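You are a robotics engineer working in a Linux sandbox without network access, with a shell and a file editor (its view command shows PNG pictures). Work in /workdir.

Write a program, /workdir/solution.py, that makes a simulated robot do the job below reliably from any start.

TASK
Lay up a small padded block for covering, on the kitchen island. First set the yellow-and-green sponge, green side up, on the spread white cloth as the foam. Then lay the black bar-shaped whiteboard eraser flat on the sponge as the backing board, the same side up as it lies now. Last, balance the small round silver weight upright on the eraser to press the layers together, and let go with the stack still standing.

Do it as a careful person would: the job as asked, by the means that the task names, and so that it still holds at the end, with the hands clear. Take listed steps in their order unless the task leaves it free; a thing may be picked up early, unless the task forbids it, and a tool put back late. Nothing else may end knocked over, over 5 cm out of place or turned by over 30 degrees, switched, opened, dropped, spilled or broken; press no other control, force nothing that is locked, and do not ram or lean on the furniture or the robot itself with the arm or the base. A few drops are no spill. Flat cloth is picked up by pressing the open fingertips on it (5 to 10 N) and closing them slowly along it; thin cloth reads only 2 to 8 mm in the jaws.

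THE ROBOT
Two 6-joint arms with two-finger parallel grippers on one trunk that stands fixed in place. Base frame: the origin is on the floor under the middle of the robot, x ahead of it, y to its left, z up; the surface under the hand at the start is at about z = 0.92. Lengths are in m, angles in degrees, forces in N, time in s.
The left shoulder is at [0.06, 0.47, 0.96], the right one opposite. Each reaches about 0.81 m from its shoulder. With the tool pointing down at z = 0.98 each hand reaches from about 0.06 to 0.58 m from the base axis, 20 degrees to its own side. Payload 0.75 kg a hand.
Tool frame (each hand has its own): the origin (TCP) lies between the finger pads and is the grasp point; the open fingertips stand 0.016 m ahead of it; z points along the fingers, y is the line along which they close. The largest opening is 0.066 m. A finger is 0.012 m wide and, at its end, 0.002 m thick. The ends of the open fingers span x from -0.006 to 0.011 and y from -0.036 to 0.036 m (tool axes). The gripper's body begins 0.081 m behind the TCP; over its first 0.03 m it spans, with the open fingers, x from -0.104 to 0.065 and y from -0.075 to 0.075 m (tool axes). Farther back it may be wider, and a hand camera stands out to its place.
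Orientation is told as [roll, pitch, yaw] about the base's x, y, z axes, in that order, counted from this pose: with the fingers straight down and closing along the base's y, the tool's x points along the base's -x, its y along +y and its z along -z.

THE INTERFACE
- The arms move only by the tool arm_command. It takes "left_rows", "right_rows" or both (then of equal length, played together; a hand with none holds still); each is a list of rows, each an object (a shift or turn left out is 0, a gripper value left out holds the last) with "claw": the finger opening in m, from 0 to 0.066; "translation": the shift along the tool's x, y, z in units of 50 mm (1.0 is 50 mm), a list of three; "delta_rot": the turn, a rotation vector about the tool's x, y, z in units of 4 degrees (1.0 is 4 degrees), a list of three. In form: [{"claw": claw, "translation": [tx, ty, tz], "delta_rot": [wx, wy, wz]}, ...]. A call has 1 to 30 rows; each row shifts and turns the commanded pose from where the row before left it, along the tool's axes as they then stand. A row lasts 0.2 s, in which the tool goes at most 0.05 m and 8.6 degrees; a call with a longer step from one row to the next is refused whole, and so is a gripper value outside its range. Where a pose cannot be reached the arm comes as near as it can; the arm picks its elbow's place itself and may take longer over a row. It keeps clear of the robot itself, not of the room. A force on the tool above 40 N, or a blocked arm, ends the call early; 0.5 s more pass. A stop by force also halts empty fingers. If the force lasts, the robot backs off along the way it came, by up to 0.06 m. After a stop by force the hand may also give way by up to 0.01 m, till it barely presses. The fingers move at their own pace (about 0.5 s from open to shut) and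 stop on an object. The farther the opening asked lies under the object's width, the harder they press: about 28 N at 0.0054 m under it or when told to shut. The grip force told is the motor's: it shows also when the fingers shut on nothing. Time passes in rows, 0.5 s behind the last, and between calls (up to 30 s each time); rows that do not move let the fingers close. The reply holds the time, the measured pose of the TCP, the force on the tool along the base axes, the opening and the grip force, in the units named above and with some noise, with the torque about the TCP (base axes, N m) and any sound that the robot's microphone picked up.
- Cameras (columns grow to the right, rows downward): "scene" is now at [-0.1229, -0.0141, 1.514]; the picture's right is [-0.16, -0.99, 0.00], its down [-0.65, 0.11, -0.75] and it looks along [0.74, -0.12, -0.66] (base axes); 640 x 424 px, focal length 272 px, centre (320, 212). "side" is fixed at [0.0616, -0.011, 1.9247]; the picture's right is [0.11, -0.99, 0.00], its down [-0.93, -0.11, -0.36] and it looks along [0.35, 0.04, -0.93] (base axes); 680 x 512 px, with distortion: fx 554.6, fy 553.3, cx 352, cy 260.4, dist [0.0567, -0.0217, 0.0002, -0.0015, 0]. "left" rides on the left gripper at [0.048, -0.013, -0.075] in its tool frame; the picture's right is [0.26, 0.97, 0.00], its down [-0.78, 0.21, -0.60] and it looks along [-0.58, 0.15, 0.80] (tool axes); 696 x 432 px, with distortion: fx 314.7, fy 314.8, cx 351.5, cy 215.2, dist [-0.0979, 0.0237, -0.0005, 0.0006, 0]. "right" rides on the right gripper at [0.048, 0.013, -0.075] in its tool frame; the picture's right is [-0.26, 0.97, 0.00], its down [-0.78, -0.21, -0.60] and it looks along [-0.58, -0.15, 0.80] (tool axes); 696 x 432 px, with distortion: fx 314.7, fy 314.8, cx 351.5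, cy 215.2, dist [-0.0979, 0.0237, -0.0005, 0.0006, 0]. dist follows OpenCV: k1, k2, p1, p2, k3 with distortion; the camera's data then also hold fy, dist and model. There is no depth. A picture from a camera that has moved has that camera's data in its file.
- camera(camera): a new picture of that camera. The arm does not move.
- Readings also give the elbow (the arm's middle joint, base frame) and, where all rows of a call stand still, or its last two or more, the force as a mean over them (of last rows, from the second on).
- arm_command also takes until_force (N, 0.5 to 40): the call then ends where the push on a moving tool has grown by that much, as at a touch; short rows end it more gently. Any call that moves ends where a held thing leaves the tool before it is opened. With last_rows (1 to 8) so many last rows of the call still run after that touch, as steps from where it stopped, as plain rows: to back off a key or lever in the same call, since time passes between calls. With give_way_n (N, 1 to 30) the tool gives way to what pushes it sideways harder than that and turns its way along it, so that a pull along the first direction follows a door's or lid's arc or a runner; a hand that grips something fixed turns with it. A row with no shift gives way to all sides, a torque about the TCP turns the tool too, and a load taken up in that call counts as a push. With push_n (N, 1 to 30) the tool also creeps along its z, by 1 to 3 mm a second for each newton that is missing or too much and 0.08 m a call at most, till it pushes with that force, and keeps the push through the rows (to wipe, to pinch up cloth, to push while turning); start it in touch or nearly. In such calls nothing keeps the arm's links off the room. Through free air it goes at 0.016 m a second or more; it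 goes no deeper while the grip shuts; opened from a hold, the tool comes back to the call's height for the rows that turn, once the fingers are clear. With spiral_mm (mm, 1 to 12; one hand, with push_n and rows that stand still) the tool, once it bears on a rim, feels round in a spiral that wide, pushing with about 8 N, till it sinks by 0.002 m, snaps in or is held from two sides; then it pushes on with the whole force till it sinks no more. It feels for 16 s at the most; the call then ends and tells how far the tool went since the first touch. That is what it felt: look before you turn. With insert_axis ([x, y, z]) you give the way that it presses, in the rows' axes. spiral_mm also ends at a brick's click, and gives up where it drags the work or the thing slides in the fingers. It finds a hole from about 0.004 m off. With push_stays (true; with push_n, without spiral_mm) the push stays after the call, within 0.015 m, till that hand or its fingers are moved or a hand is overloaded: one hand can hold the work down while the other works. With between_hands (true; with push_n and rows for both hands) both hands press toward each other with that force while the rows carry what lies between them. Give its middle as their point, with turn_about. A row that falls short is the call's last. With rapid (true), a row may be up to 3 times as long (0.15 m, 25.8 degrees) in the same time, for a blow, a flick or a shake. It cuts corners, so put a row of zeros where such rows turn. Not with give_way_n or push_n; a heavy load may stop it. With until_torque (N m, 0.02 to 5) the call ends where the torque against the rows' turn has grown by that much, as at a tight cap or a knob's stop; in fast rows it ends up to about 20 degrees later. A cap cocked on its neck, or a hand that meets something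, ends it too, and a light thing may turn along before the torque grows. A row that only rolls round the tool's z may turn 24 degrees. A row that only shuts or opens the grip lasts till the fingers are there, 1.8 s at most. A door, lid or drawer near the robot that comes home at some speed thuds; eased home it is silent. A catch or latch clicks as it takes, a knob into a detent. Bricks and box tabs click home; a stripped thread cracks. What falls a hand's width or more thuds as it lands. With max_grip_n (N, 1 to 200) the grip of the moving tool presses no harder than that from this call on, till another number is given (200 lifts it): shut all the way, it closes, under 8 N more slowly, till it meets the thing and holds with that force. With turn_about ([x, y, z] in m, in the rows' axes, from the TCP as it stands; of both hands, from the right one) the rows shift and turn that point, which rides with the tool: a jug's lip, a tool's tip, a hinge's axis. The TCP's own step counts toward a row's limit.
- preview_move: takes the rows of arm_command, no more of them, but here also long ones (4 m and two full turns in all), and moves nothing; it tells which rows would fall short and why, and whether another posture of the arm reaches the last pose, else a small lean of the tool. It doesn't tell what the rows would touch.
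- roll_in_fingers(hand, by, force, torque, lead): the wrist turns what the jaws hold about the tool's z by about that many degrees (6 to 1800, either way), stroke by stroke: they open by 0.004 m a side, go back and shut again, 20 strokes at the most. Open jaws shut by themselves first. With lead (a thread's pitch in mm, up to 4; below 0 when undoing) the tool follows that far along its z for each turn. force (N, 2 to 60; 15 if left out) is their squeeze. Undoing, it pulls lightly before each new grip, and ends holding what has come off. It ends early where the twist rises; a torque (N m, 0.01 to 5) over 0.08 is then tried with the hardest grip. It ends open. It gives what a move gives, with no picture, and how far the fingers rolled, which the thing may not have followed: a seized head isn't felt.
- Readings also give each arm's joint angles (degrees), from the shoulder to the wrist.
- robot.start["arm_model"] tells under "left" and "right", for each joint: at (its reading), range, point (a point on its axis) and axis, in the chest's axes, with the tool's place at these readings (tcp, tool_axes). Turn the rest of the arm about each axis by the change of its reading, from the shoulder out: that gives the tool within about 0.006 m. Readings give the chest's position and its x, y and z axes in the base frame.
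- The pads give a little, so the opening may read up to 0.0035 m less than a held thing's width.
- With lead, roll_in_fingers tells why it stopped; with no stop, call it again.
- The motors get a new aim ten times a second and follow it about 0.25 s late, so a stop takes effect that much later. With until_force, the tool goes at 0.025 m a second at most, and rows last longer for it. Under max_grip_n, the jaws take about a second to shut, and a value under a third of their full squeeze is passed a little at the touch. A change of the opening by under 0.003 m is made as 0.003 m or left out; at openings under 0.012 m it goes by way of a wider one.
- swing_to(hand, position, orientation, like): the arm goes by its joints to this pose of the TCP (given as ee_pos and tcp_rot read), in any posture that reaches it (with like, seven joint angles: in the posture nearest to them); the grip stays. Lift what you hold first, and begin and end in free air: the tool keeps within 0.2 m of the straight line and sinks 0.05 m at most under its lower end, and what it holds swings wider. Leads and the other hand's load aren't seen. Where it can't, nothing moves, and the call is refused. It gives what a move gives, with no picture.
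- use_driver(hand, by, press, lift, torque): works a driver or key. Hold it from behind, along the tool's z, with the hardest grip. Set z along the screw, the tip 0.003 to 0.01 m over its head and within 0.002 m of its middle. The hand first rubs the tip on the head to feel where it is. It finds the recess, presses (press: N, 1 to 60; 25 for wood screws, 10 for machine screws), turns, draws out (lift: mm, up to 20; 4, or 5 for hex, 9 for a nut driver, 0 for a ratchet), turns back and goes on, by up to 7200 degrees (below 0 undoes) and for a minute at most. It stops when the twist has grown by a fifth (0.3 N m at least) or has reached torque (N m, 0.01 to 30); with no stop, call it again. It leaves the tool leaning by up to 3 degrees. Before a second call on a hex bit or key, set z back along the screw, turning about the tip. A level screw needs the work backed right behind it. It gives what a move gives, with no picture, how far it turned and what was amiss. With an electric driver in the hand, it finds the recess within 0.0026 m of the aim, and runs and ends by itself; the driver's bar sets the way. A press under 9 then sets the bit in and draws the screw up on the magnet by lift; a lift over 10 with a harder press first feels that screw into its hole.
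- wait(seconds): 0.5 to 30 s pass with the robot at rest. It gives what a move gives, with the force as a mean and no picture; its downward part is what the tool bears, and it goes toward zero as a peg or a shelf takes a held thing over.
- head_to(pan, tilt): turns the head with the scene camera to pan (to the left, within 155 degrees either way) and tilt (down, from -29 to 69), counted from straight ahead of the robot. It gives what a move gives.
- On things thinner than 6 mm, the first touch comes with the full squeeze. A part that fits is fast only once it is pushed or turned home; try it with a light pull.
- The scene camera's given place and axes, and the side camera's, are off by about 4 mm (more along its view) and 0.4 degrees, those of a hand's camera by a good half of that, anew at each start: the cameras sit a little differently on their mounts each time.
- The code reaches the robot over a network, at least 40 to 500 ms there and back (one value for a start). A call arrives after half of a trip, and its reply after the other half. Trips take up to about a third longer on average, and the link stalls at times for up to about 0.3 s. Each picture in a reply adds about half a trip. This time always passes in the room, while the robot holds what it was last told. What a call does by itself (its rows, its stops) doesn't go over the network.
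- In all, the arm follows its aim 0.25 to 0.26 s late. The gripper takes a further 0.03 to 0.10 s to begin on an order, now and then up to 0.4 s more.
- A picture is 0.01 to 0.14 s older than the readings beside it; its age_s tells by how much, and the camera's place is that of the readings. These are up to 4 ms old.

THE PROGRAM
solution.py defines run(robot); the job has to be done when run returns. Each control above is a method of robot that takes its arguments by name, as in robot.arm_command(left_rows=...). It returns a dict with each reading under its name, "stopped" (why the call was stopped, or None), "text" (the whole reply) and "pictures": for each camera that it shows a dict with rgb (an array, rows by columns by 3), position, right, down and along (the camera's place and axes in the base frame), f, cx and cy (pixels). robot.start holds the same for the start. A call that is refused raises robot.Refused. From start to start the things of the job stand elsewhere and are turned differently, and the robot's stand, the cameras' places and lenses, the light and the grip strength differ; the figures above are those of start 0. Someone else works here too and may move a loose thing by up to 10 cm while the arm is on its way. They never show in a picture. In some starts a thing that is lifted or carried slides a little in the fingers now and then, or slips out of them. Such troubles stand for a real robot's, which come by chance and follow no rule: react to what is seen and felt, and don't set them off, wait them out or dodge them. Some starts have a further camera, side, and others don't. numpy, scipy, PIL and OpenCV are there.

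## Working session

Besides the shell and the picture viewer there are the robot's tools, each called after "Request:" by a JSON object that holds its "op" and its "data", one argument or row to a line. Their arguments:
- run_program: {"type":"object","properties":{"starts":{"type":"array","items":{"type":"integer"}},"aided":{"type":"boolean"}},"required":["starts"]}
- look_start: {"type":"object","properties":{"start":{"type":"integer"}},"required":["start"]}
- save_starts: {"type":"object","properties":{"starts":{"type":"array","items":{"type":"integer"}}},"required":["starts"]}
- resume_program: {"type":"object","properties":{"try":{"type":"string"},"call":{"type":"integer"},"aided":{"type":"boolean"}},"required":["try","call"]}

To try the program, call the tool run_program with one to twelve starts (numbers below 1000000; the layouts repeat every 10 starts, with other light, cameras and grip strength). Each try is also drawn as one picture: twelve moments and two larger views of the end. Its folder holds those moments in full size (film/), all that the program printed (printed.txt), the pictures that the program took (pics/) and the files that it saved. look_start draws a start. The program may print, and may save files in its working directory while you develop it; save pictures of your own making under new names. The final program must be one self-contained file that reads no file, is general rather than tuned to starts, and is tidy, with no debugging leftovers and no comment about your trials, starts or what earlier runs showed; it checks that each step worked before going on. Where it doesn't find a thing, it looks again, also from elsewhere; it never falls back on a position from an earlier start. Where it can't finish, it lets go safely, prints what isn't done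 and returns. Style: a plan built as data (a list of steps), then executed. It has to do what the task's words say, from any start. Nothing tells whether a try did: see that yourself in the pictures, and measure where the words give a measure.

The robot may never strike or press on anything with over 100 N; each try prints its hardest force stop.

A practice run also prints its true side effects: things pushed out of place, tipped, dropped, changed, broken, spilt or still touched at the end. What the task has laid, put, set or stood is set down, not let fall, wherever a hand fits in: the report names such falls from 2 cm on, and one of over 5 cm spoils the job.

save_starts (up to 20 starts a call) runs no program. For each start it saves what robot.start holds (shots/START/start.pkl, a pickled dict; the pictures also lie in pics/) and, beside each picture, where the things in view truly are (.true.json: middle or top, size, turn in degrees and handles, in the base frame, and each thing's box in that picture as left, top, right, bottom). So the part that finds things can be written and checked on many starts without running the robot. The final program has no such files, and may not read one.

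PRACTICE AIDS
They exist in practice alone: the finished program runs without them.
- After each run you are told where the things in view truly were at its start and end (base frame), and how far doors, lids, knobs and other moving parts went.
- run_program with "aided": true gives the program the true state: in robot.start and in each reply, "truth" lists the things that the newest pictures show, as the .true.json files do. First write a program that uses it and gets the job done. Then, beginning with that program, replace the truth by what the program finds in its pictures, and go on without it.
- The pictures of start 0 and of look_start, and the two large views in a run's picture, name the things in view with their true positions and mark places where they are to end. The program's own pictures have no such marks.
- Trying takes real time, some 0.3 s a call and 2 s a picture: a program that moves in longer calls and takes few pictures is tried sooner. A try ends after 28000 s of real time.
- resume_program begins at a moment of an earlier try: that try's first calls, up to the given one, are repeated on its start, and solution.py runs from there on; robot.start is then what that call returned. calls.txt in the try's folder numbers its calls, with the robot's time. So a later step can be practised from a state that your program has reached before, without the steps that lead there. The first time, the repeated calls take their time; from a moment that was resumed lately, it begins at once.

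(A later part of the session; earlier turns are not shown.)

Request:
{"op": "run_program", "data": {
  "starts": [7],
  "aided": true
}}

```text
start 7: the program ran to its end; ended at 45 s after 25 calls; force stops 0; side effects: sponge is still touched; picture: runs/012_start7/film.png
truly, at the start (base frame, m): sponge middle [0.496, -0.306, 0.936]; dish cloth middle [0.523, -0.082, 0.923], its own corners [[0.41, 0.007, 0.924], [0.431, -0.189, 0.923], [0.629, -0.168, 0.923], [0.607, 0.028, 0.923]], 100% lying open; whiteboard eraser middle [0.337, -0.159, 0.933], turned 25.0 degrees; napkin weight middle [0.47, 0.133, 0.933], turned -18.0 degrees; squeezed lime wedge middle [0.464, -0.52, 0.952], turned -90.0 degrees; squeezed lime wedge middle [0.494, -0.58, 0.952], turned -40.0 degrees; butcher block board middle [0.424, -0.645, 0.932], turned -90.0 degrees; squeezed lime wedge middle [0.464, -0.64, 0.952], turned 10.0 degrees
truly, at the end (base frame, m): sponge middle [0.513, -0.082, 0.947]; dish cloth middle [0.523, -0.082, 0.923], its own corners [[0.41, 0.007, 0.924], [0.431, -0.189, 0.923], [0.629, -0.168, 0.923], [0.607, 0.028, 0.923]], 100% lying open; whiteboard eraser middle [0.337, -0.159, 0.933], turned 25.0 degrees; napkin weight middle [0.47, 0.133, 0.933], turned -18.0 degrees
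LEG sponge stack right cost 0.64 yaw/roll/tilt [  2.9   0.  -25. ] -> [ -0.   0. -25.] to [533.1 -74.  924.9]
Traceback (most recent call last):
  File "solution.py", line 1144, in run
    try: _run(Spy(robot))
         ~~~~^^^^^^^^^^^^
  File "solution.py", line 1098, in run
    job.lay(thing, support)
    ~~~~~~~^^^^^^^^^^^^^^^^
  File "solution.py", line 1085, in lay
    self.put(thing, leg, support if leg.action == "stack" else None)
    ~~~~~~~~^^^^^^^^^^^^^^^^^^^^^^^^^^^^^^^^^^^^^^^^^^^^^^^^^^^^^^^^
  File "solution.py", line 1032, in put
    self.track(arm, support, 0.03)
    ~~~~~~~~~~^^^^^^^^^^^^^^^^^^^^
  File "solution.py", line 938, in track
    raise Trouble(f"the {thing.name} is not where it was")
<run_path>.Trouble: the cloth is not where it was
```

```bash
cd /workdir; d=$(ls -d runs/*_start7 | tail -1); sed -n '/^gap/,$p' $d/dev.txt | sed 's/array//g; s/scores None//' | cut -c1-150
```

```text
gap 0.0498 4.1
   held sponge (0.84, 0.81, 0.83) (([ 1.4, -0.1, -1.4]), ([-0.3, -2.6,  0.5]))
#7 right reg None err [9.5 7.  1.7] [ 1.9 -2.1 -3.2] bend 91 gap 0.0483
   held sponge (0.84, 0.8, 0.82) (([ 1.5,  0. , -1.5]), ([-0.1, -2.7,  0.6]))
#8 right reg (67, 75) err [11.4  5.7  1.4] [ 1.9 -2.  -2.9] bend 47 gap 0.0483
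   found cloth (0.89, 0.84, 0.11) (([525.9, -74.4, 920.1]), 5.4) vs truth [2.9 7.6] 
   miss [-5.6 -6.6  2.3] 0.0
   held sponge (0.86, 0.83, 0.82) (([ 1.4,  0. , -1.4]), ([-0.2, -2.6,  0.6]))
#9 right reg (79, 87) err [11.9  4.6  1.4] [ 2.  -2.  -2.8] bend 49 gap 0.0483
   found cloth (0.67, 0.64, 0.14) (([523.1, -73.9, 920.1]), 6.9) vs truth [0.1 8.1] 
   miss [ 3.1 -3.2  1.7] 0.0
   held sponge (0.86, 0.83, 0.82) (([ 1.4,  0. , -1.4]), ([-0.2, -2.7,  0.6]))
#10 right reg (81, 108) err [12.7  3.3  1.3] [ 2.  -2.  -2.6] bend 50 gap 0.0483
   found cloth (0.67, 0.62, 0.15) (([522.2, -74.7, 920.2]), 7.5) vs truth [-0.8  7.3] 
   miss [ 2.  -1.5 -1.4] 0.0
   held sponge (0.86, 0.83, 0.82) (([ 1.5,  0. , -1.4]), ([-0.2, -2.7,  0.6]))
#11 right reg (78, 104) err [11.8  4.2  2. ] [ 1.9 -1.9 -2.8] bend 51 gap 0.0483
   found cloth (0.2, 0.33, 0.94) None vs truth None scores [0.25]
PRINT Traceback (most recent call last):
  File "solution.py", line 1144, in run
    try: _run(Spy(robot))
         ~~~~^^^^^^^^^^^^
  File "solution.py", line 1098, in run
    job.lay(thing, support)
    ~~~~~~~^^^^^^^^^^^^^^^^
  File "solution.py", line 1085, in lay
    self.put(thing, leg, support if leg.action == "stack" else None)
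    ~~~~~~~~^^^^^^^^^^^^^^^^^^^^^^^^^^^^^^^^^^^^^^^^^^^^^^^^^^^^^^^^
  File "solution.py", line 1032, in put
    self.track(arm, support, 0.03)
    ~~~~~~~~~~^^^^^^^^^^^^^^^^^^^^
  File "solution.py", line 938, in track
    raise Trouble(f"the {thing.name} is not where it was")
<run_path>.Trouble: the cloth is not where it was
```

```bash
cd /workdir/dev; ls -la; cat build.sh; cat p0_head.py; cat p1_vision.py
```

```text
total 224
drwxr-xr-x 2 agent agent  4096 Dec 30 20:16 .
drwxr-xr-x 7 agent agent  4096 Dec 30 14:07 ..
-rw-r--r-- 1 agent agent 52945 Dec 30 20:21 all.py
-rw-r--r-- 1 agent agent  1770 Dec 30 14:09 base.py
-rwxr-xr-x 1 agent agent   248 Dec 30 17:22 build.sh
-rw-r--r-- 1 agent agent   592 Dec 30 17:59 collect.py
-rw-r--r-- 1 agent agent  4930 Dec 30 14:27 core.py
-rw-r--r-- 1 agent agent  2930 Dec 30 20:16 devtail.py
-rw-r--r-- 1 agent agent  2563 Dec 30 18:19 exp1.py
-rw-r--r-- 1 agent agent  2243 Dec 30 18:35 exp2.py
-rw-r--r-- 1 agent agent  1594 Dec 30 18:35 exphead.py
-rw-r--r-- 1 agent agent   464 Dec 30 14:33 mont.py
-rw-r--r-- 1 agent agent  2664 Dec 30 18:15 p0_head.py
-rw-r--r-- 1 agent agent 12288 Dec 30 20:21 p1_vision.py
-rw-r--r-- 1 agent agent  9884 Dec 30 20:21 p2_things.py
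-rw-r--r-- 1 agent agent  9916 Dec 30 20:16 p3_arm.py
-rw-r--r-- 1 agent agent  6347 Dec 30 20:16 p4_plan.py
-rw-r--r-- 1 agent agent 11846 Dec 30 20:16 p5_job.py
-rw-r--r-- 1 agent agent   704 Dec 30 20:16 sh.py
-rw-r--r-- 1 agent agent   491 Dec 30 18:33 show.py
-rw-r--r-- 1 agent agent   876 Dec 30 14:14 t1.py
-rw-r--r-- 1 agent agent  1912 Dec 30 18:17 t10.py
-rw-r--r-- 1 agent agent  2228 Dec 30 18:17 t11.py
-rw-r--r-- 1 agent agent  1574 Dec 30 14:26 t2.py
-rw-r--r-- 1 agent agent  3541 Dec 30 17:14 t3.py
-rw-r--r-- 1 agent agent   699 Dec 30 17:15 t4.py
-rw-r--r-- 1 agent agent  1012 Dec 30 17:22 t5.py
-rw-r--r-- 1 agent agent   352 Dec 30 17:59 t6.py
-rw-r--r-- 1 agent agent  1327 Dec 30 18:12 t7.py
-rw-r--r-- 1 agent agent   646 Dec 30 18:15 t8.py
-rw-r--r-- 1 agent agent   654 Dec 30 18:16 t9.py
-rw-r--r-- 1 agent agent   912 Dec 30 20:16 tp.py
-rw-r--r-- 1 agent agent  4237 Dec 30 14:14 vis.py
#!/bin/bash
# dev build keeps #DEV lines; "final" strips them
cd /workdir
cat dev/p[0-9]_*.py > dev/all.py
if [ "$1" = final ]; then grep -v '#DEV' dev/all.py > solution.py; elif [ "$1" = dev ]; then cat dev/all.py dev/devtail.py > solution.py; fi
"""Lay up a padded block: sponge on the cloth, eraser on the sponge, weight on the eraser.

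The head camera maps the counter and finds the things.  Each hand picture is matched against the
grain of that map, which gives the hand's true pose; the joint readings only bridge short moves.
"""
import copy
import itertools
from dataclasses import dataclass

import cv2
import numpy as np
from scipy import ndimage
from scipy.optimize import least_squares
from scipy.spatial import ConvexHull
from scipy.spatial.transform import Rotation

TOP = 0.92  # height of the counter
UP = np.array([0.0, 0.0, 1.0])


class Trouble(Exception):
    """A move or a look did not go as planned."""


# ------------------------------------------------------------------ geometry

def turn_of(vector):
    """The rotation matrix of a rotation vector, or of each in an array."""
    return Rotation.from_rotvec(np.reshape(vector, (-1, 3))).as_matrix().reshape(*np.shape(vector), 3)


def rot_x(angle):
    return turn_of(np.multiply.outer(angle, [1.0, 0.0, 0.0]))


def rot_y(angle):
    return turn_of(np.multiply.outer(angle, [0.0, 1.0, 0.0]))


def rot_z(angle):
    return turn_of(np.multiply.outer(angle, UP))


def vector_of(turn):
    return Rotation.from_matrix(turn).as_rotvec()


def bearing(vector):
    return np.arctan2(vector[..., 1], vector[..., 0])


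def distance(a, b):
    """Distance over the counter, heights left aside."""
    return np.linalg.norm((a - b)[..., :2], axis=-1)


@dataclass(frozen=True)
class Pose:
    """A position and a rotation matrix, or matching arrays of them."""
    pos: np.ndarray
    rot: np.ndarray

    def __matmul__(self, other):
        return Pose(self.pos + (self.rot @ other.pos[..., None])[..., 0], self.rot @ other.rot)

    def __getitem__(self, index):
        return Pose(self.pos[index], self.rot[index])

    def inverse(self):
        return Pose(-self.rot.T @ self.pos, self.rot.T)

    def apply(self, points):
        return points @ self.rot.swapaxes(-1, -2) + (self.pos if self.pos.ndim == 1 else self.pos[..., None, :])

    def shifted(self, shift):
        return Pose(self.pos + shift, self.rot)

    def nudged(self, change):
        """Shifted along its own axes by the first three numbers, turned about them by the last three."""
        return self @ Pose(change[:3], turn_of(change[3:]))

    @property
    def yaw(self):
        return bearing(self.rot[..., 0])


def standing(x, y, z, yaw=0.0):
    x, y, z, yaw = np.broadcast_arrays(x, y, z, yaw)
    return Pose(np.stack([x, y, z], -1).astype(float), rot_z(yaw))


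def lattice(xs, ys, zs):
    return np.array(list(itertools.product(xs, ys, zs)), float)


# ------------------------------------------------------------------ pictures

def blur(image, sigma):
    return cv2.GaussianBlur(image.astype(np.float32), (0, 0), sigma)


def ramp(value, zero, one):
    return np.clip((value - zero) / (one - zero), 0, 1)


def pick_pixels(image, pixels, method=cv2.INTER_LINEAR):
    """The image's values at these pixels, however they are arranged."""
    flat = pixels.reshape(-1, 2).astype(np.float32)
    sheet = np.resize(flat, (len(flat) // 512 + 1, 512, 2))
    values = cv2.remap(image, sheet, None, method, borderMode=cv2.BORDER_REPLICATE)
    return values.ravel()[:len(flat)].reshape(pixels.shape[:-1])


class View:
    """A picture with its camera.  After balance(), colours count from the counter's own."""

    def __init__(self, picture):
        axes = np.array([picture["right"], picture["down"], picture["along"]]).T
        self.camera = Pose(np.array(picture["position"], float), turn_of(vector_of(axes)))
        self.focal = np.array([picture["f"], picture.get("fy", picture["f"])])
        self.centre = np.array([picture["cx"], picture["cy"]]) - 0.5
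        self.dist = picture.get("dist", np.zeros(5))
        red, green, blue = np.moveaxis(np.log(picture["rgb"].astype(np.float32) + 10), 2, 0)
        self.light = (red + green + blue) / 3
        self.green = blur(green - (red + blue) / 2, 0.7)
        self.warm = blur(red - blue, 0.7)
        self.rgb = picture['rgb'] #DEV
        self.clear = np.zeros_like(self.light)
        self.clear[2:-2, 2:-2] = 1

    def project(self, points, camera=None):
        local = (camera or self.camera).inverse().apply(points)
        depth = np.maximum(local[..., 2], 1e-4)
        x, y = np.clip(local[..., 0] / depth, -9, 9), np.clip(local[..., 1] / depth, -9, 9)
        k1, k2, p1, p2, k3 = self.dist
        r2 = np.minimum(x * x + y * y, 3.0)
        gain = 1 + r2 * (k1 + r2 * (k2 + r2 * k3))
        bent = [x * gain + 2 * p1 * x * y + p2 * (r2 + 2 * x * x),
                y * gain + 2 * p2 * x * y + p1 * (r2 + 2 * y * y)]
        return np.stack(bent, -1) * self.focal + self.centre

    def shows(self, pixels):
        return pick_pixels(self.clear, pixels) > 0.99

    def without(self, bodies, margin=0.002):
        """The same view, less what these convex bodies cover."""
        view = copy.copy(self)
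        view.clear = self.clear.copy()
        for points in bodies:
            points = points[self.camera.inverse().apply(points)[:, 2] > 0.004]
            if len(points) > 2:
                hull = cv2.convexHull(self.project(points).round().astype(np.int32))
                cv2.fillConvexPoly(view.clear, hull, 0)
                cv2.polylines(view.clear, [hull], True, 0, 1 + int(2 * margin * self.pixels_per_metre(points.mean(0))))
        return view

    def colour_at(self, points):
        """The typical light, green and warm of these places, or None if too few of them show."""
        pixels = self.project(points[::1 + len(points) // 20000])
        pixels = pixels[self.shows(pixels)]
        if len(pixels) < 300:
            return None
        return [np.median(pick_pixels(channel, pixels)) for channel in (self.light, self.green, self.warm)]

    def balance(self, stone_colour):
        for channel, level in zip((self.light, self.green, self.warm), stone_colour):
            channel -= level

    def pixels_per_metre(self, point):
        return self.focal[0] / max(self.camera.inverse().apply(point)[2], 0.03)

    def find_edges(self, image, pixels, normals, span, width=3):
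        """Along each normal, the offset at which the image falls the most, and by how much."""
        steps = np.arange(-span - width, span + width + 1)
        rays = pixels[:, None] + steps[:, None] * normals[:, None]
        aside = (normals[:, ::-1] * [1, -1])[:, None] * width / 2
        profiles = sum(pick_pixels(image, rays + k * aside) for k in (-1, 0, 1)) / 3
        slope = np.linspace(0.4, 1, width)
        kernel = np.concatenate([slope, [0], -slope[::-1]]) / slope.sum()
        blocked = ndimage.maximum_filter1d(~self.shows(rays), len(kernel), axis=1)
        fall = np.where(blocked, 0, ndimage.correlate1d(profiles, kernel, axis=1))[:, width:-width]
        at = (fall * (1 - 0.3 * np.linspace(-1, 1, 2 * span + 1) ** 2))[:, 1:-1].argmax(1) + 1
        before, peak, after = (fall[np.arange(len(at)), at + k] for k in (-1, 0, 1))
        return at - span + vertex(before, peak, after), peak


def vertex(before, peak, after):
    """Where between three samples the parabola through them has its top."""
    return np.clip(0.5 * (before - after) / np.minimum(before + after - 2 * peak, -1e-9), -1, 1)


def fit_edges(view, image, outline, pose, spread, spans, least_fall, tolerance=0.0012):
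    """Move a body until its outline lies on the image's edges.

    outline(pose) gives points of the body and their directions along its silhouette; spread is how
    far each of the pose's six freedoms may be off.  Returns the pose and the share of the visible
    outline that found an edge.
    """
    change, support = np.zeros(6), 0.0
    for span in spans:
        now = pose.nudged(change * spread)
        points, along = outline(now)
        pixels = view.project(now.apply(points))
        ahead = view.project(now.apply(points + 1e-4 * along)) - pixels
        normals = ahead[:, ::-1] * [1, -1] / (np.linalg.norm(ahead, axis=1, keepdims=True) + 1e-12)
        scale = view.pixels_per_metre(now.pos)
        offsets, fall = view.find_edges(image, pixels, normals, max(2, int(span * scale)), 2 + (scale > 1200))
        good = fall > least_fall
        if good.sum() < 6:
            return pose, 0.0
        edges, slack = pixels + offsets[:, None] * normals, max(1.0, 0.15 * span * scale)

        def misses(x):
            return ((view.project(pose.nudged(x * spread).apply(points[good])) - edges[good]) * normals[good]).sum(1)

        change = least_squares(lambda x: np.append(np.arcsinh(np.arcsinh(misses(x) / slack)), x), change, max_nfev=15).x
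        on_edge = np.abs(misses(change)) < max(1.5, tolerance * scale)
        support = on_edge.sum() / max(view.shows(pixels).sum(), good.sum(), 0.25 * len(points))
    return pose.nudged(change * spread), support


# ------------------------------------------------------------------ the counter

BOARD_HEIGHT = 0.045  # the cutting board with what lies on it
CELL = 0.0015
CELLS = np.stack(np.meshgrid(np.arange(0.15, 1.0, CELL), np.arange(-0.65, 0.6, CELL), TOP,
                             indexing="ij"), -1)[:, :, 0]


def disc(radius):
    return cv2.getStructuringElement(cv2.MORPH_ELLIPSE, (2 * round(radius / CELL) + 1,) * 2)


def largest_patch(mask):
    labels, count = ndimage.label(mask)
    return labels == 1 + np.bincount(labels.ravel())[1:].argmax() if count else mask > 0


def stone_grain(view, cells):
    """The stone's speckle as seen from above, and the cells where the view shows bare stone."""
    pixels = view.project(cells)
    density = np.minimum(*(np.linalg.norm(np.gradient(pixels, axis=k), axis=-1) for k in (0, 1)))
    smooth = ramp(density, 1.5, 3.0)
    light = ((1 - smooth) * pick_pixels(view.light, pixels, cv2.INTER_CUBIC)
             + smooth * pick_pixels(blur(view.light, 1.3), pixels))
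    green, warm = (blur(pick_pixels(channel, pixels), 2) for channel in (view.green, view.warm))
    bare = view.shows(pixels) & (density > 0.15) & (green > -0.024) & (green < 0.06) & (np.abs(warm) < 0.2)
    speckle = blur(light, 0.7) - blur(light, 2.2)
    speckle /= np.sqrt(blur(speckle ** 2, 3)) + 0.012
    return (speckle * cv2.erode(bare.astype(np.uint8), disc(0.003))).astype(np.float32), bare


class Counter:
    """A map of the counter from the head camera: its speckle, its outline and what stands on it."""

    def __init__(self, view):
        ahead = CELLS[(CELLS[..., 0] > 0.3) & (np.abs(CELLS[..., 1]) < 0.2)]
        self.colour = view.colour_at(ahead[pick_pixels(view.warm, view.project(ahead)) < 0.55])
        view.balance(self.colour)
        self.grain = np.zeros(CELLS.shape[:2], np.float32)
        self.bare = np.zeros(CELLS.shape[:2], bool)
        self.add(view)
        patch = largest_patch(cv2.morphologyEx(self.bare.astype(np.uint8), cv2.MORPH_OPEN, disc(0.012)))
        top = cv2.fillConvexPoly(np.zeros(patch.shape, np.uint8),
                                 cv2.convexHull(cv2.findNonZero(patch.astype(np.uint8))), 1)
        self.top = top > 0
        self.bare &= self.top
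        self.inland = ndimage.distance_transform_edt(np.pad(self.top, 1))[1:-1, 1:-1] * CELL
        wood = (pick_pixels(view.warm, view.project(CELLS)) > 0.4).astype(np.uint8)
        wood = cv2.morphologyEx(wood, cv2.MORPH_OPEN, disc(0.045))
        self.off_board = ndimage.distance_transform_edt(wood == 0) * CELL if wood.any() else self.inland + 1

    def add(self, view):
        grain, bare = stone_grain(view, CELLS)
        self.grain = np.where(self.grain == 0, grain, np.where(grain == 0, self.grain, (grain + self.grain) / 2))
        self.bare |= bare

    @staticmethod
    def lookup(layer, points):
        index = np.round((points[..., :2] - CELLS[0, 0, :2]) / CELL).astype(int)
        return layer[np.clip(index[..., 0], 0, layer.shape[0] - 1), np.clip(index[..., 1], 0, layer.shape[1] - 1)]

    def colour_in(self, view):
        return view.colour_at(CELLS[self.bare & (distance(CELLS, view.camera.pos) < 0.4)])

    def match(self, view, reach, half=12):
        """Pairs of places: where patches of speckle seem to lie, and where the map has them."""
        near = np.argwhere(distance(CELLS[::8, ::8], view.camera.pos) < 0.33) * 8
        (top, left), (bottom, right) = near.min(0), near.max(0)
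        cells = CELLS[top:bottom, left:right]
        grain, bare = stone_grain(view, cells)
        cover = cv2.blur(bare.astype(np.float32), (2 * half + 1,) * 2, borderType=cv2.BORDER_CONSTANT)
        spots = np.argwhere(cover[half:-half:9, half:-half:9] > 0.7) * 9 + half
        spots = spots[np.argsort(distance(cells[tuple(spots.T)], view.camera.pos))[:220]]
        padded = np.pad(self.grain, reach + half)[top:, left:]
        pairs = []
        for i, j in spots:
            size = 2 * (reach + half) + 1
            score = cv2.matchTemplate(padded[i:i + size, j:j + size],
                                      grain[i - half:i + half + 1, j - half:j + half + 1], cv2.TM_CCORR)
            a, b = np.unravel_index(score.argmax(), score.shape)
            if min(a, b) > 0 and max(a, b) < 2 * reach:
                shift = [a - reach + vertex(*score[a - 1:a + 2, b]), b - reach + vertex(*score[a, b - 1:b + 2]), 0]
                pairs.append([cells[i, j], cells[i, j] + CELL * np.array(shift)])
        return np.array(pairs).reshape(-1, 2, 3)

    def register(self, view):
        """Correct the view's camera pose by the speckle; False, and no change, if it does not match."""
        guess, spread = view.camera, np.array([0.015] * 3 + [0.07] * 3)
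        change = np.zeros(6)
        for reach, tolerance in ((30, 0.003), (8, 0.002), (4, 0.0015)):
            pairs = self.match(view, reach)
            agree = np.zeros(len(pairs), bool)
            if len(pairs) >= 10:
                flags = cv2.findHomography(pairs[:, 0, :2], pairs[:, 1, :2], cv2.RANSAC, tolerance, maxIters=3000)[1]
                agree = agree if flags is None else flags.ravel() > 0
            if agree.sum() < 10:
                view.camera = guess
                return False
            rays, places = view.camera.inverse().apply(pairs[agree, 0]), pairs[agree, 1]

            def misses(x):
                camera = guess.nudged(x * spread)
                down = rays @ camera.rot.T
                hits = camera.pos + down * (TOP - camera.pos[2]) / down[:, 2:]
                return np.concatenate([(hits - places)[:, :2].ravel() / 0.0005, x])

            result = least_squares(misses, change, loss="soft_l1")
            change = result.x
            view.camera = guess.nudged(change * spread)
        close = np.linalg.norm(result.fun[:-6].reshape(-1, 2), axis=1) < 2.0
        view.quality=(int(close.sum()),len(pairs)) #DEV
        if close.sum() < max(20, 0.4 * len(pairs)) or np.abs(change).max() > 2.5:
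            view.camera = guess
            return False
        return True
```

```bash
cd /workdir/dev; cat p2_things.py
```

```text
# ------------------------------------------------------------------ the things

def slab(length, width, low, high, corner):
    """Points of an upright slab with rounded corners."""
    angles = np.radians([quarter + part for quarter in (0, 90, 180, 270) for part in (1, 30, 60, 89)])
    ring = np.stack([np.cos(angles), np.sin(angles)], 1)
    ring = np.sign(ring) * [length / 2 - corner, width / 2 - corner] + corner * ring
    return np.array([[x, y, z] for z in (low, high) for x, y in ring])


class Thing:
    """A thing of the job.  Its pose is that of the middle of its underside, x along its length."""
    name, size, corner = "", np.zeros(3), 0.004
    ways = np.radians([0, 180])  # turns that leave it as it was
    turns = np.radians(np.arange(0, 180, 10))  # turns that tell its poses apart
    mark_height, mark_size = 0.0, np.zeros(2)  # the patch that likeness() marks
    tolerance, least_support, least_fill = 0.0012, 0.55, 0.6  # for a fit to count
    tip_height, inset = 0.0, 0.0  # in a grip: the fingertips over its underside, and past its axis
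    squeeze, gaps = 0.0, (0.0, 0.0)  # the grip's force, and the openings that tell of a good hold
    rolls, slides = (0,), False  # how else it may be brought nearer

    def __init__(self):
        self.pose = None
        self.footprint = lattice(np.linspace(-0.5, 0.5, 5), np.linspace(-0.5, 0.5, 4), [0]) * self.size

    @property
    def top(self):
        return self.pose.pos[2] + self.size[2]

    def hull(self, pose=None):
        return (pose or self.pose).apply(slab(*self.size[:2], 0, self.size[2], self.corner))

    def beyond(self, points):
        """How far these points lie outside its footprint."""
        local = np.abs(self.pose.inverse().apply(points)[..., :2]) - self.size[:2] / 2 + self.corner
        return np.linalg.norm(np.maximum(local, 0), axis=-1) + np.minimum(local.max(-1), 0) - self.corner

    def likeness(self, view):
        """For each pixel, 0 to 1: how much it looks like the thing."""
        raise NotImplementedError

    def body(self, eye):
        """Points round the part that likeness() marks, as seen from the eye (in the thing's frame)."""
        raise NotImplementedError

    def outline(self, view, pose, count=72):
        points = self.body(pose.inverse().apply(view.camera.pos))
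        local = (view.camera.inverse() @ pose).apply(points)
        loop = points[ConvexHull(local[:, :2] / np.maximum(local[:, 2:], 0.005)).vertices]
        sides = np.roll(loop, -1, 0) - loop
        lengths = np.linalg.norm(sides, axis=1)
        marks = (np.arange(count) + 0.5) / count * lengths.sum()
        side = np.searchsorted(lengths.cumsum(), marks)
        along = sides[side] / lengths[side, None]
        return loop[side] + along * (marks - lengths.cumsum()[side] + lengths[side])[:, None], along

    def fill(self, view, likeness, pose):
        """How well the inside of the outline looks like the thing, and the share of it in view."""
        rim = self.outline(view, pose)[0]
        inside = np.concatenate([rim.mean(0) + part * (rim - rim.mean(0)) for part in (0.3, 0.5, 0.7, 0.85)])
        pixels = view.project(pose.apply(inside))
        seen = view.shows(pixels)
        return (pick_pixels(likeness, pixels)[seen].mean() if seen.any() else 0.0), seen.mean()

    def fit(self, view, pose, spread=(0.01, 0.01, 0.0003, 0, 0, 0.3), reach=0.012):
        """The thing's exact pose near this one, or None if the view does not bear it out."""
        spread = np.array(spread) * [1, 1, 1, 1, 1, len(self.turns) > 1]
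        likeness = self.likeness(view)
        pose, support = fit_edges(view, likeness, lambda at: self.outline(view, at), pose, spread,
                                  (reach, reach / 2, 0.003, 0.002), 0.25, self.tolerance)
        fill, seen = self.fill(view, likeness, pose)
        self.last=(round(float(support),2),round(float(fill),2),round(float(seen),2)); self.lastpose=pose #DEV
        return pose if support > self.least_support and fill > self.least_fill and seen > 0.04 else None

    def doubt(self, view, cells):
        """What speaks against a blob of likeness at each cell."""
        return 0.0

    def guesses(self, view, counter, floor, near=None, within=0.16):
        """Likely poses on a surface of that height, the best first."""
        cells = CELLS[::2, ::2] + (floor - TOP + self.mark_height) * UP
        pixels = view.project(cells)
        rays = cells - view.camera.pos
        behind = view.camera.pos + rays * (TOP - view.camera.pos[2]) / np.minimum(rays[..., 2:], -1e-3)
        likeness = pick_pixels(self.likeness(view), pixels) * view.shows(pixels) * counter.lookup(counter.top, behind)
        half = int(np.linalg.norm(self.mark_size) / (4 * CELL)) + 6
        x, y = np.mgrid[-half:half + 1, -half:half + 1] * 2 * CELL
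        scores = []
        for turn in self.turns:
            along, across = np.cos(turn) * x + np.sin(turn) * y, np.cos(turn) * y - np.sin(turn) * x
            beyond = np.maximum(np.abs(along) - self.mark_size[0] / 2, np.abs(across) - self.mark_size[1] / 2)
            inside, around = beyond < 0, (beyond > 0.007) & (beyond < 0.017)
            scores.append(cv2.filter2D(likeness, -1, (inside / inside.sum() - around / around.sum()).astype(np.float32)))
        best = (np.max(scores, 0) - self.doubt(view, cells)) * (counter.inland > 0.008)[::2, ::2] * (cells[..., 0] < 0.85)
        if near is not None:
            best *= distance(cells, near) < within
        peaks = np.argwhere((best == ndimage.maximum_filter(best, 15)) & (best > 0.15))
        peaks = peaks[np.argsort(-best[tuple(peaks.T)])[:4]]
        self.scores=[round(float(best[i,j]),2) for i,j in peaks] #DEV
        return [standing(*cells[i, j, :2], floor, self.turns[np.argmax([s[i, j] for s in scores])]) for i, j in peaks]

    def search(self, view, counter, floor, near=None, within=0.16):
        """The thing's pose on a surface of that height, or None."""
        for guess in self.guesses(view, counter, floor, near, within):
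            pose = self.fit(view, guess)
            if pose is not None:
                return pose
        return None


class Cloth(Thing):
    """Known by its white."""
    name, size = "cloth", np.array([0.202, 0.202, 0.005])
    ways = np.radians([0, 90, 180, 270])
    turns = np.radians(np.arange(0, 90, 10))
    mark_height, mark_size = size[2], size[:2]
    tolerance, least_support = 0.006, 0.45

    def likeness(self, view):
        return ramp(blur(view.light, 1.0), 0.15, 0.6) * ramp(view.warm, 0.4, 0.2) * ramp(view.green, 0.06, 0.02)

    def body(self, eye):
        return slab(*self.size[:2], 0.001, self.size[2], self.corner)


class Sponge(Thing):
    """Known by its green pad."""
    name, size, corner = "sponge", np.array([0.095, 0.065, 0.031]), 0.008
    mark_height, mark_size = 0.028, size[:2]
    tip_height, inset = 0.009, 0.011
    squeeze, gaps = 8, (0.036, 0.060)
    slides = True

    def likeness(self, view):
        return ramp(view.green, 0.06, 0.3) * ramp(view.warm, 0.45, 0.15)

    def body(self, eye):
        return slab(*self.size[:2], self.size[2] - 0.006, self.size[2] - 0.0004, self.corner)


class Eraser(Thing):
    """Known by its black."""
    name, size = "eraser", np.array([0.100, 0.030, 0.026])
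    mark_height, mark_size = 0.016, np.array([0.104, 0.036])
    tip_height, inset = 0.006, 0.010
    squeeze, gaps = 25, (0.024, 0.036)
    rolls = (-18, -9, 0, 9, 18)

    def likeness(self, view):
        return ramp(view.green, 0.0, -0.04) * ramp(blur(view.light, 0.7), 0.0, -0.4)

    def body(self, eye):
        return np.vstack([slab(*self.size[:2], 0, self.size[2] - 0.0035, self.corner),
                          slab(*self.size[:2] - 0.005, 0, self.size[2], 0.002)])


class Weight(Thing):
    """Known by the cap of its dome, which mirrors the grey room while its wall mirrors the stone."""
    name, size, corner, wall = "weight", np.array([0.040, 0.040, 0.027]), 0.0199, 0.013
    ways, turns = np.radians(np.arange(0, 360, 15)), np.zeros(1)
    mark_height, mark_size = 0.022, np.array([0.026, 0.026])
    least_support, least_fill = 0.45, 0.5
    tip_height, inset = 0.002, 0.006
    squeeze, gaps = 28, (0.033, 0.043)

    def likeness(self, view):
        return ramp(view.green, -0.005, -0.045)

    def body(self, eye):
        around, up = (a.ravel() for a in np.meshgrid(np.radians(np.arange(0, 360, 6)), np.radians(np.arange(0, 90, 2))))
        ball = np.stack([np.cos(around) * np.cos(up), np.sin(around) * np.cos(up), np.sin(up)], 1)
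        radii = np.array([self.size[0] / 2, self.size[1] / 2, self.size[2] - self.wall])
        points, normals = ball * radii + self.wall * UP, ball / radii
        normals /= np.linalg.norm(normals, axis=1, keepdims=True)
        rays = (points - eye) / np.linalg.norm(points - eye, axis=1, keepdims=True)
        facing = (rays * normals).sum(1)
        cap = (facing < 0) & (rays[:, 2] - 2 * facing * normals[:, 2] > -0.05)
        return points[cap] if cap.sum() > 20 else points

    def fit(self, view, pose, *args):
        """From afar the cap is too small for its edges to tell more than its blob."""
        if view.pixels_per_metre(pose.pos) > 700:
            return super().fit(view, pose, *args)
        return pose if self.fill(view, self.likeness(view), pose)[0] > 0.45 else None

    def doubt(self, view, cells):
        """A lamp's glare is grey as well, but its surroundings are bright where the weight's are shaded."""
        pixels = view.project(cells)
        light = pick_pixels(view.light, pixels)
        x, y = np.mgrid[-10:11, -10:11] * 2 * CELL
        ring = ((np.hypot(x, y) > 0.018) & (np.hypot(x, y) < 0.028)).astype(np.float32)
        glare = cv2.filter2D(light, -1, ring / ring.sum()) - cv2.blur(light, (35, 35))
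        return 1.5 * np.maximum(glare, -0.1) + ramp(blur(light, 3), -0.3, -0.6)
```

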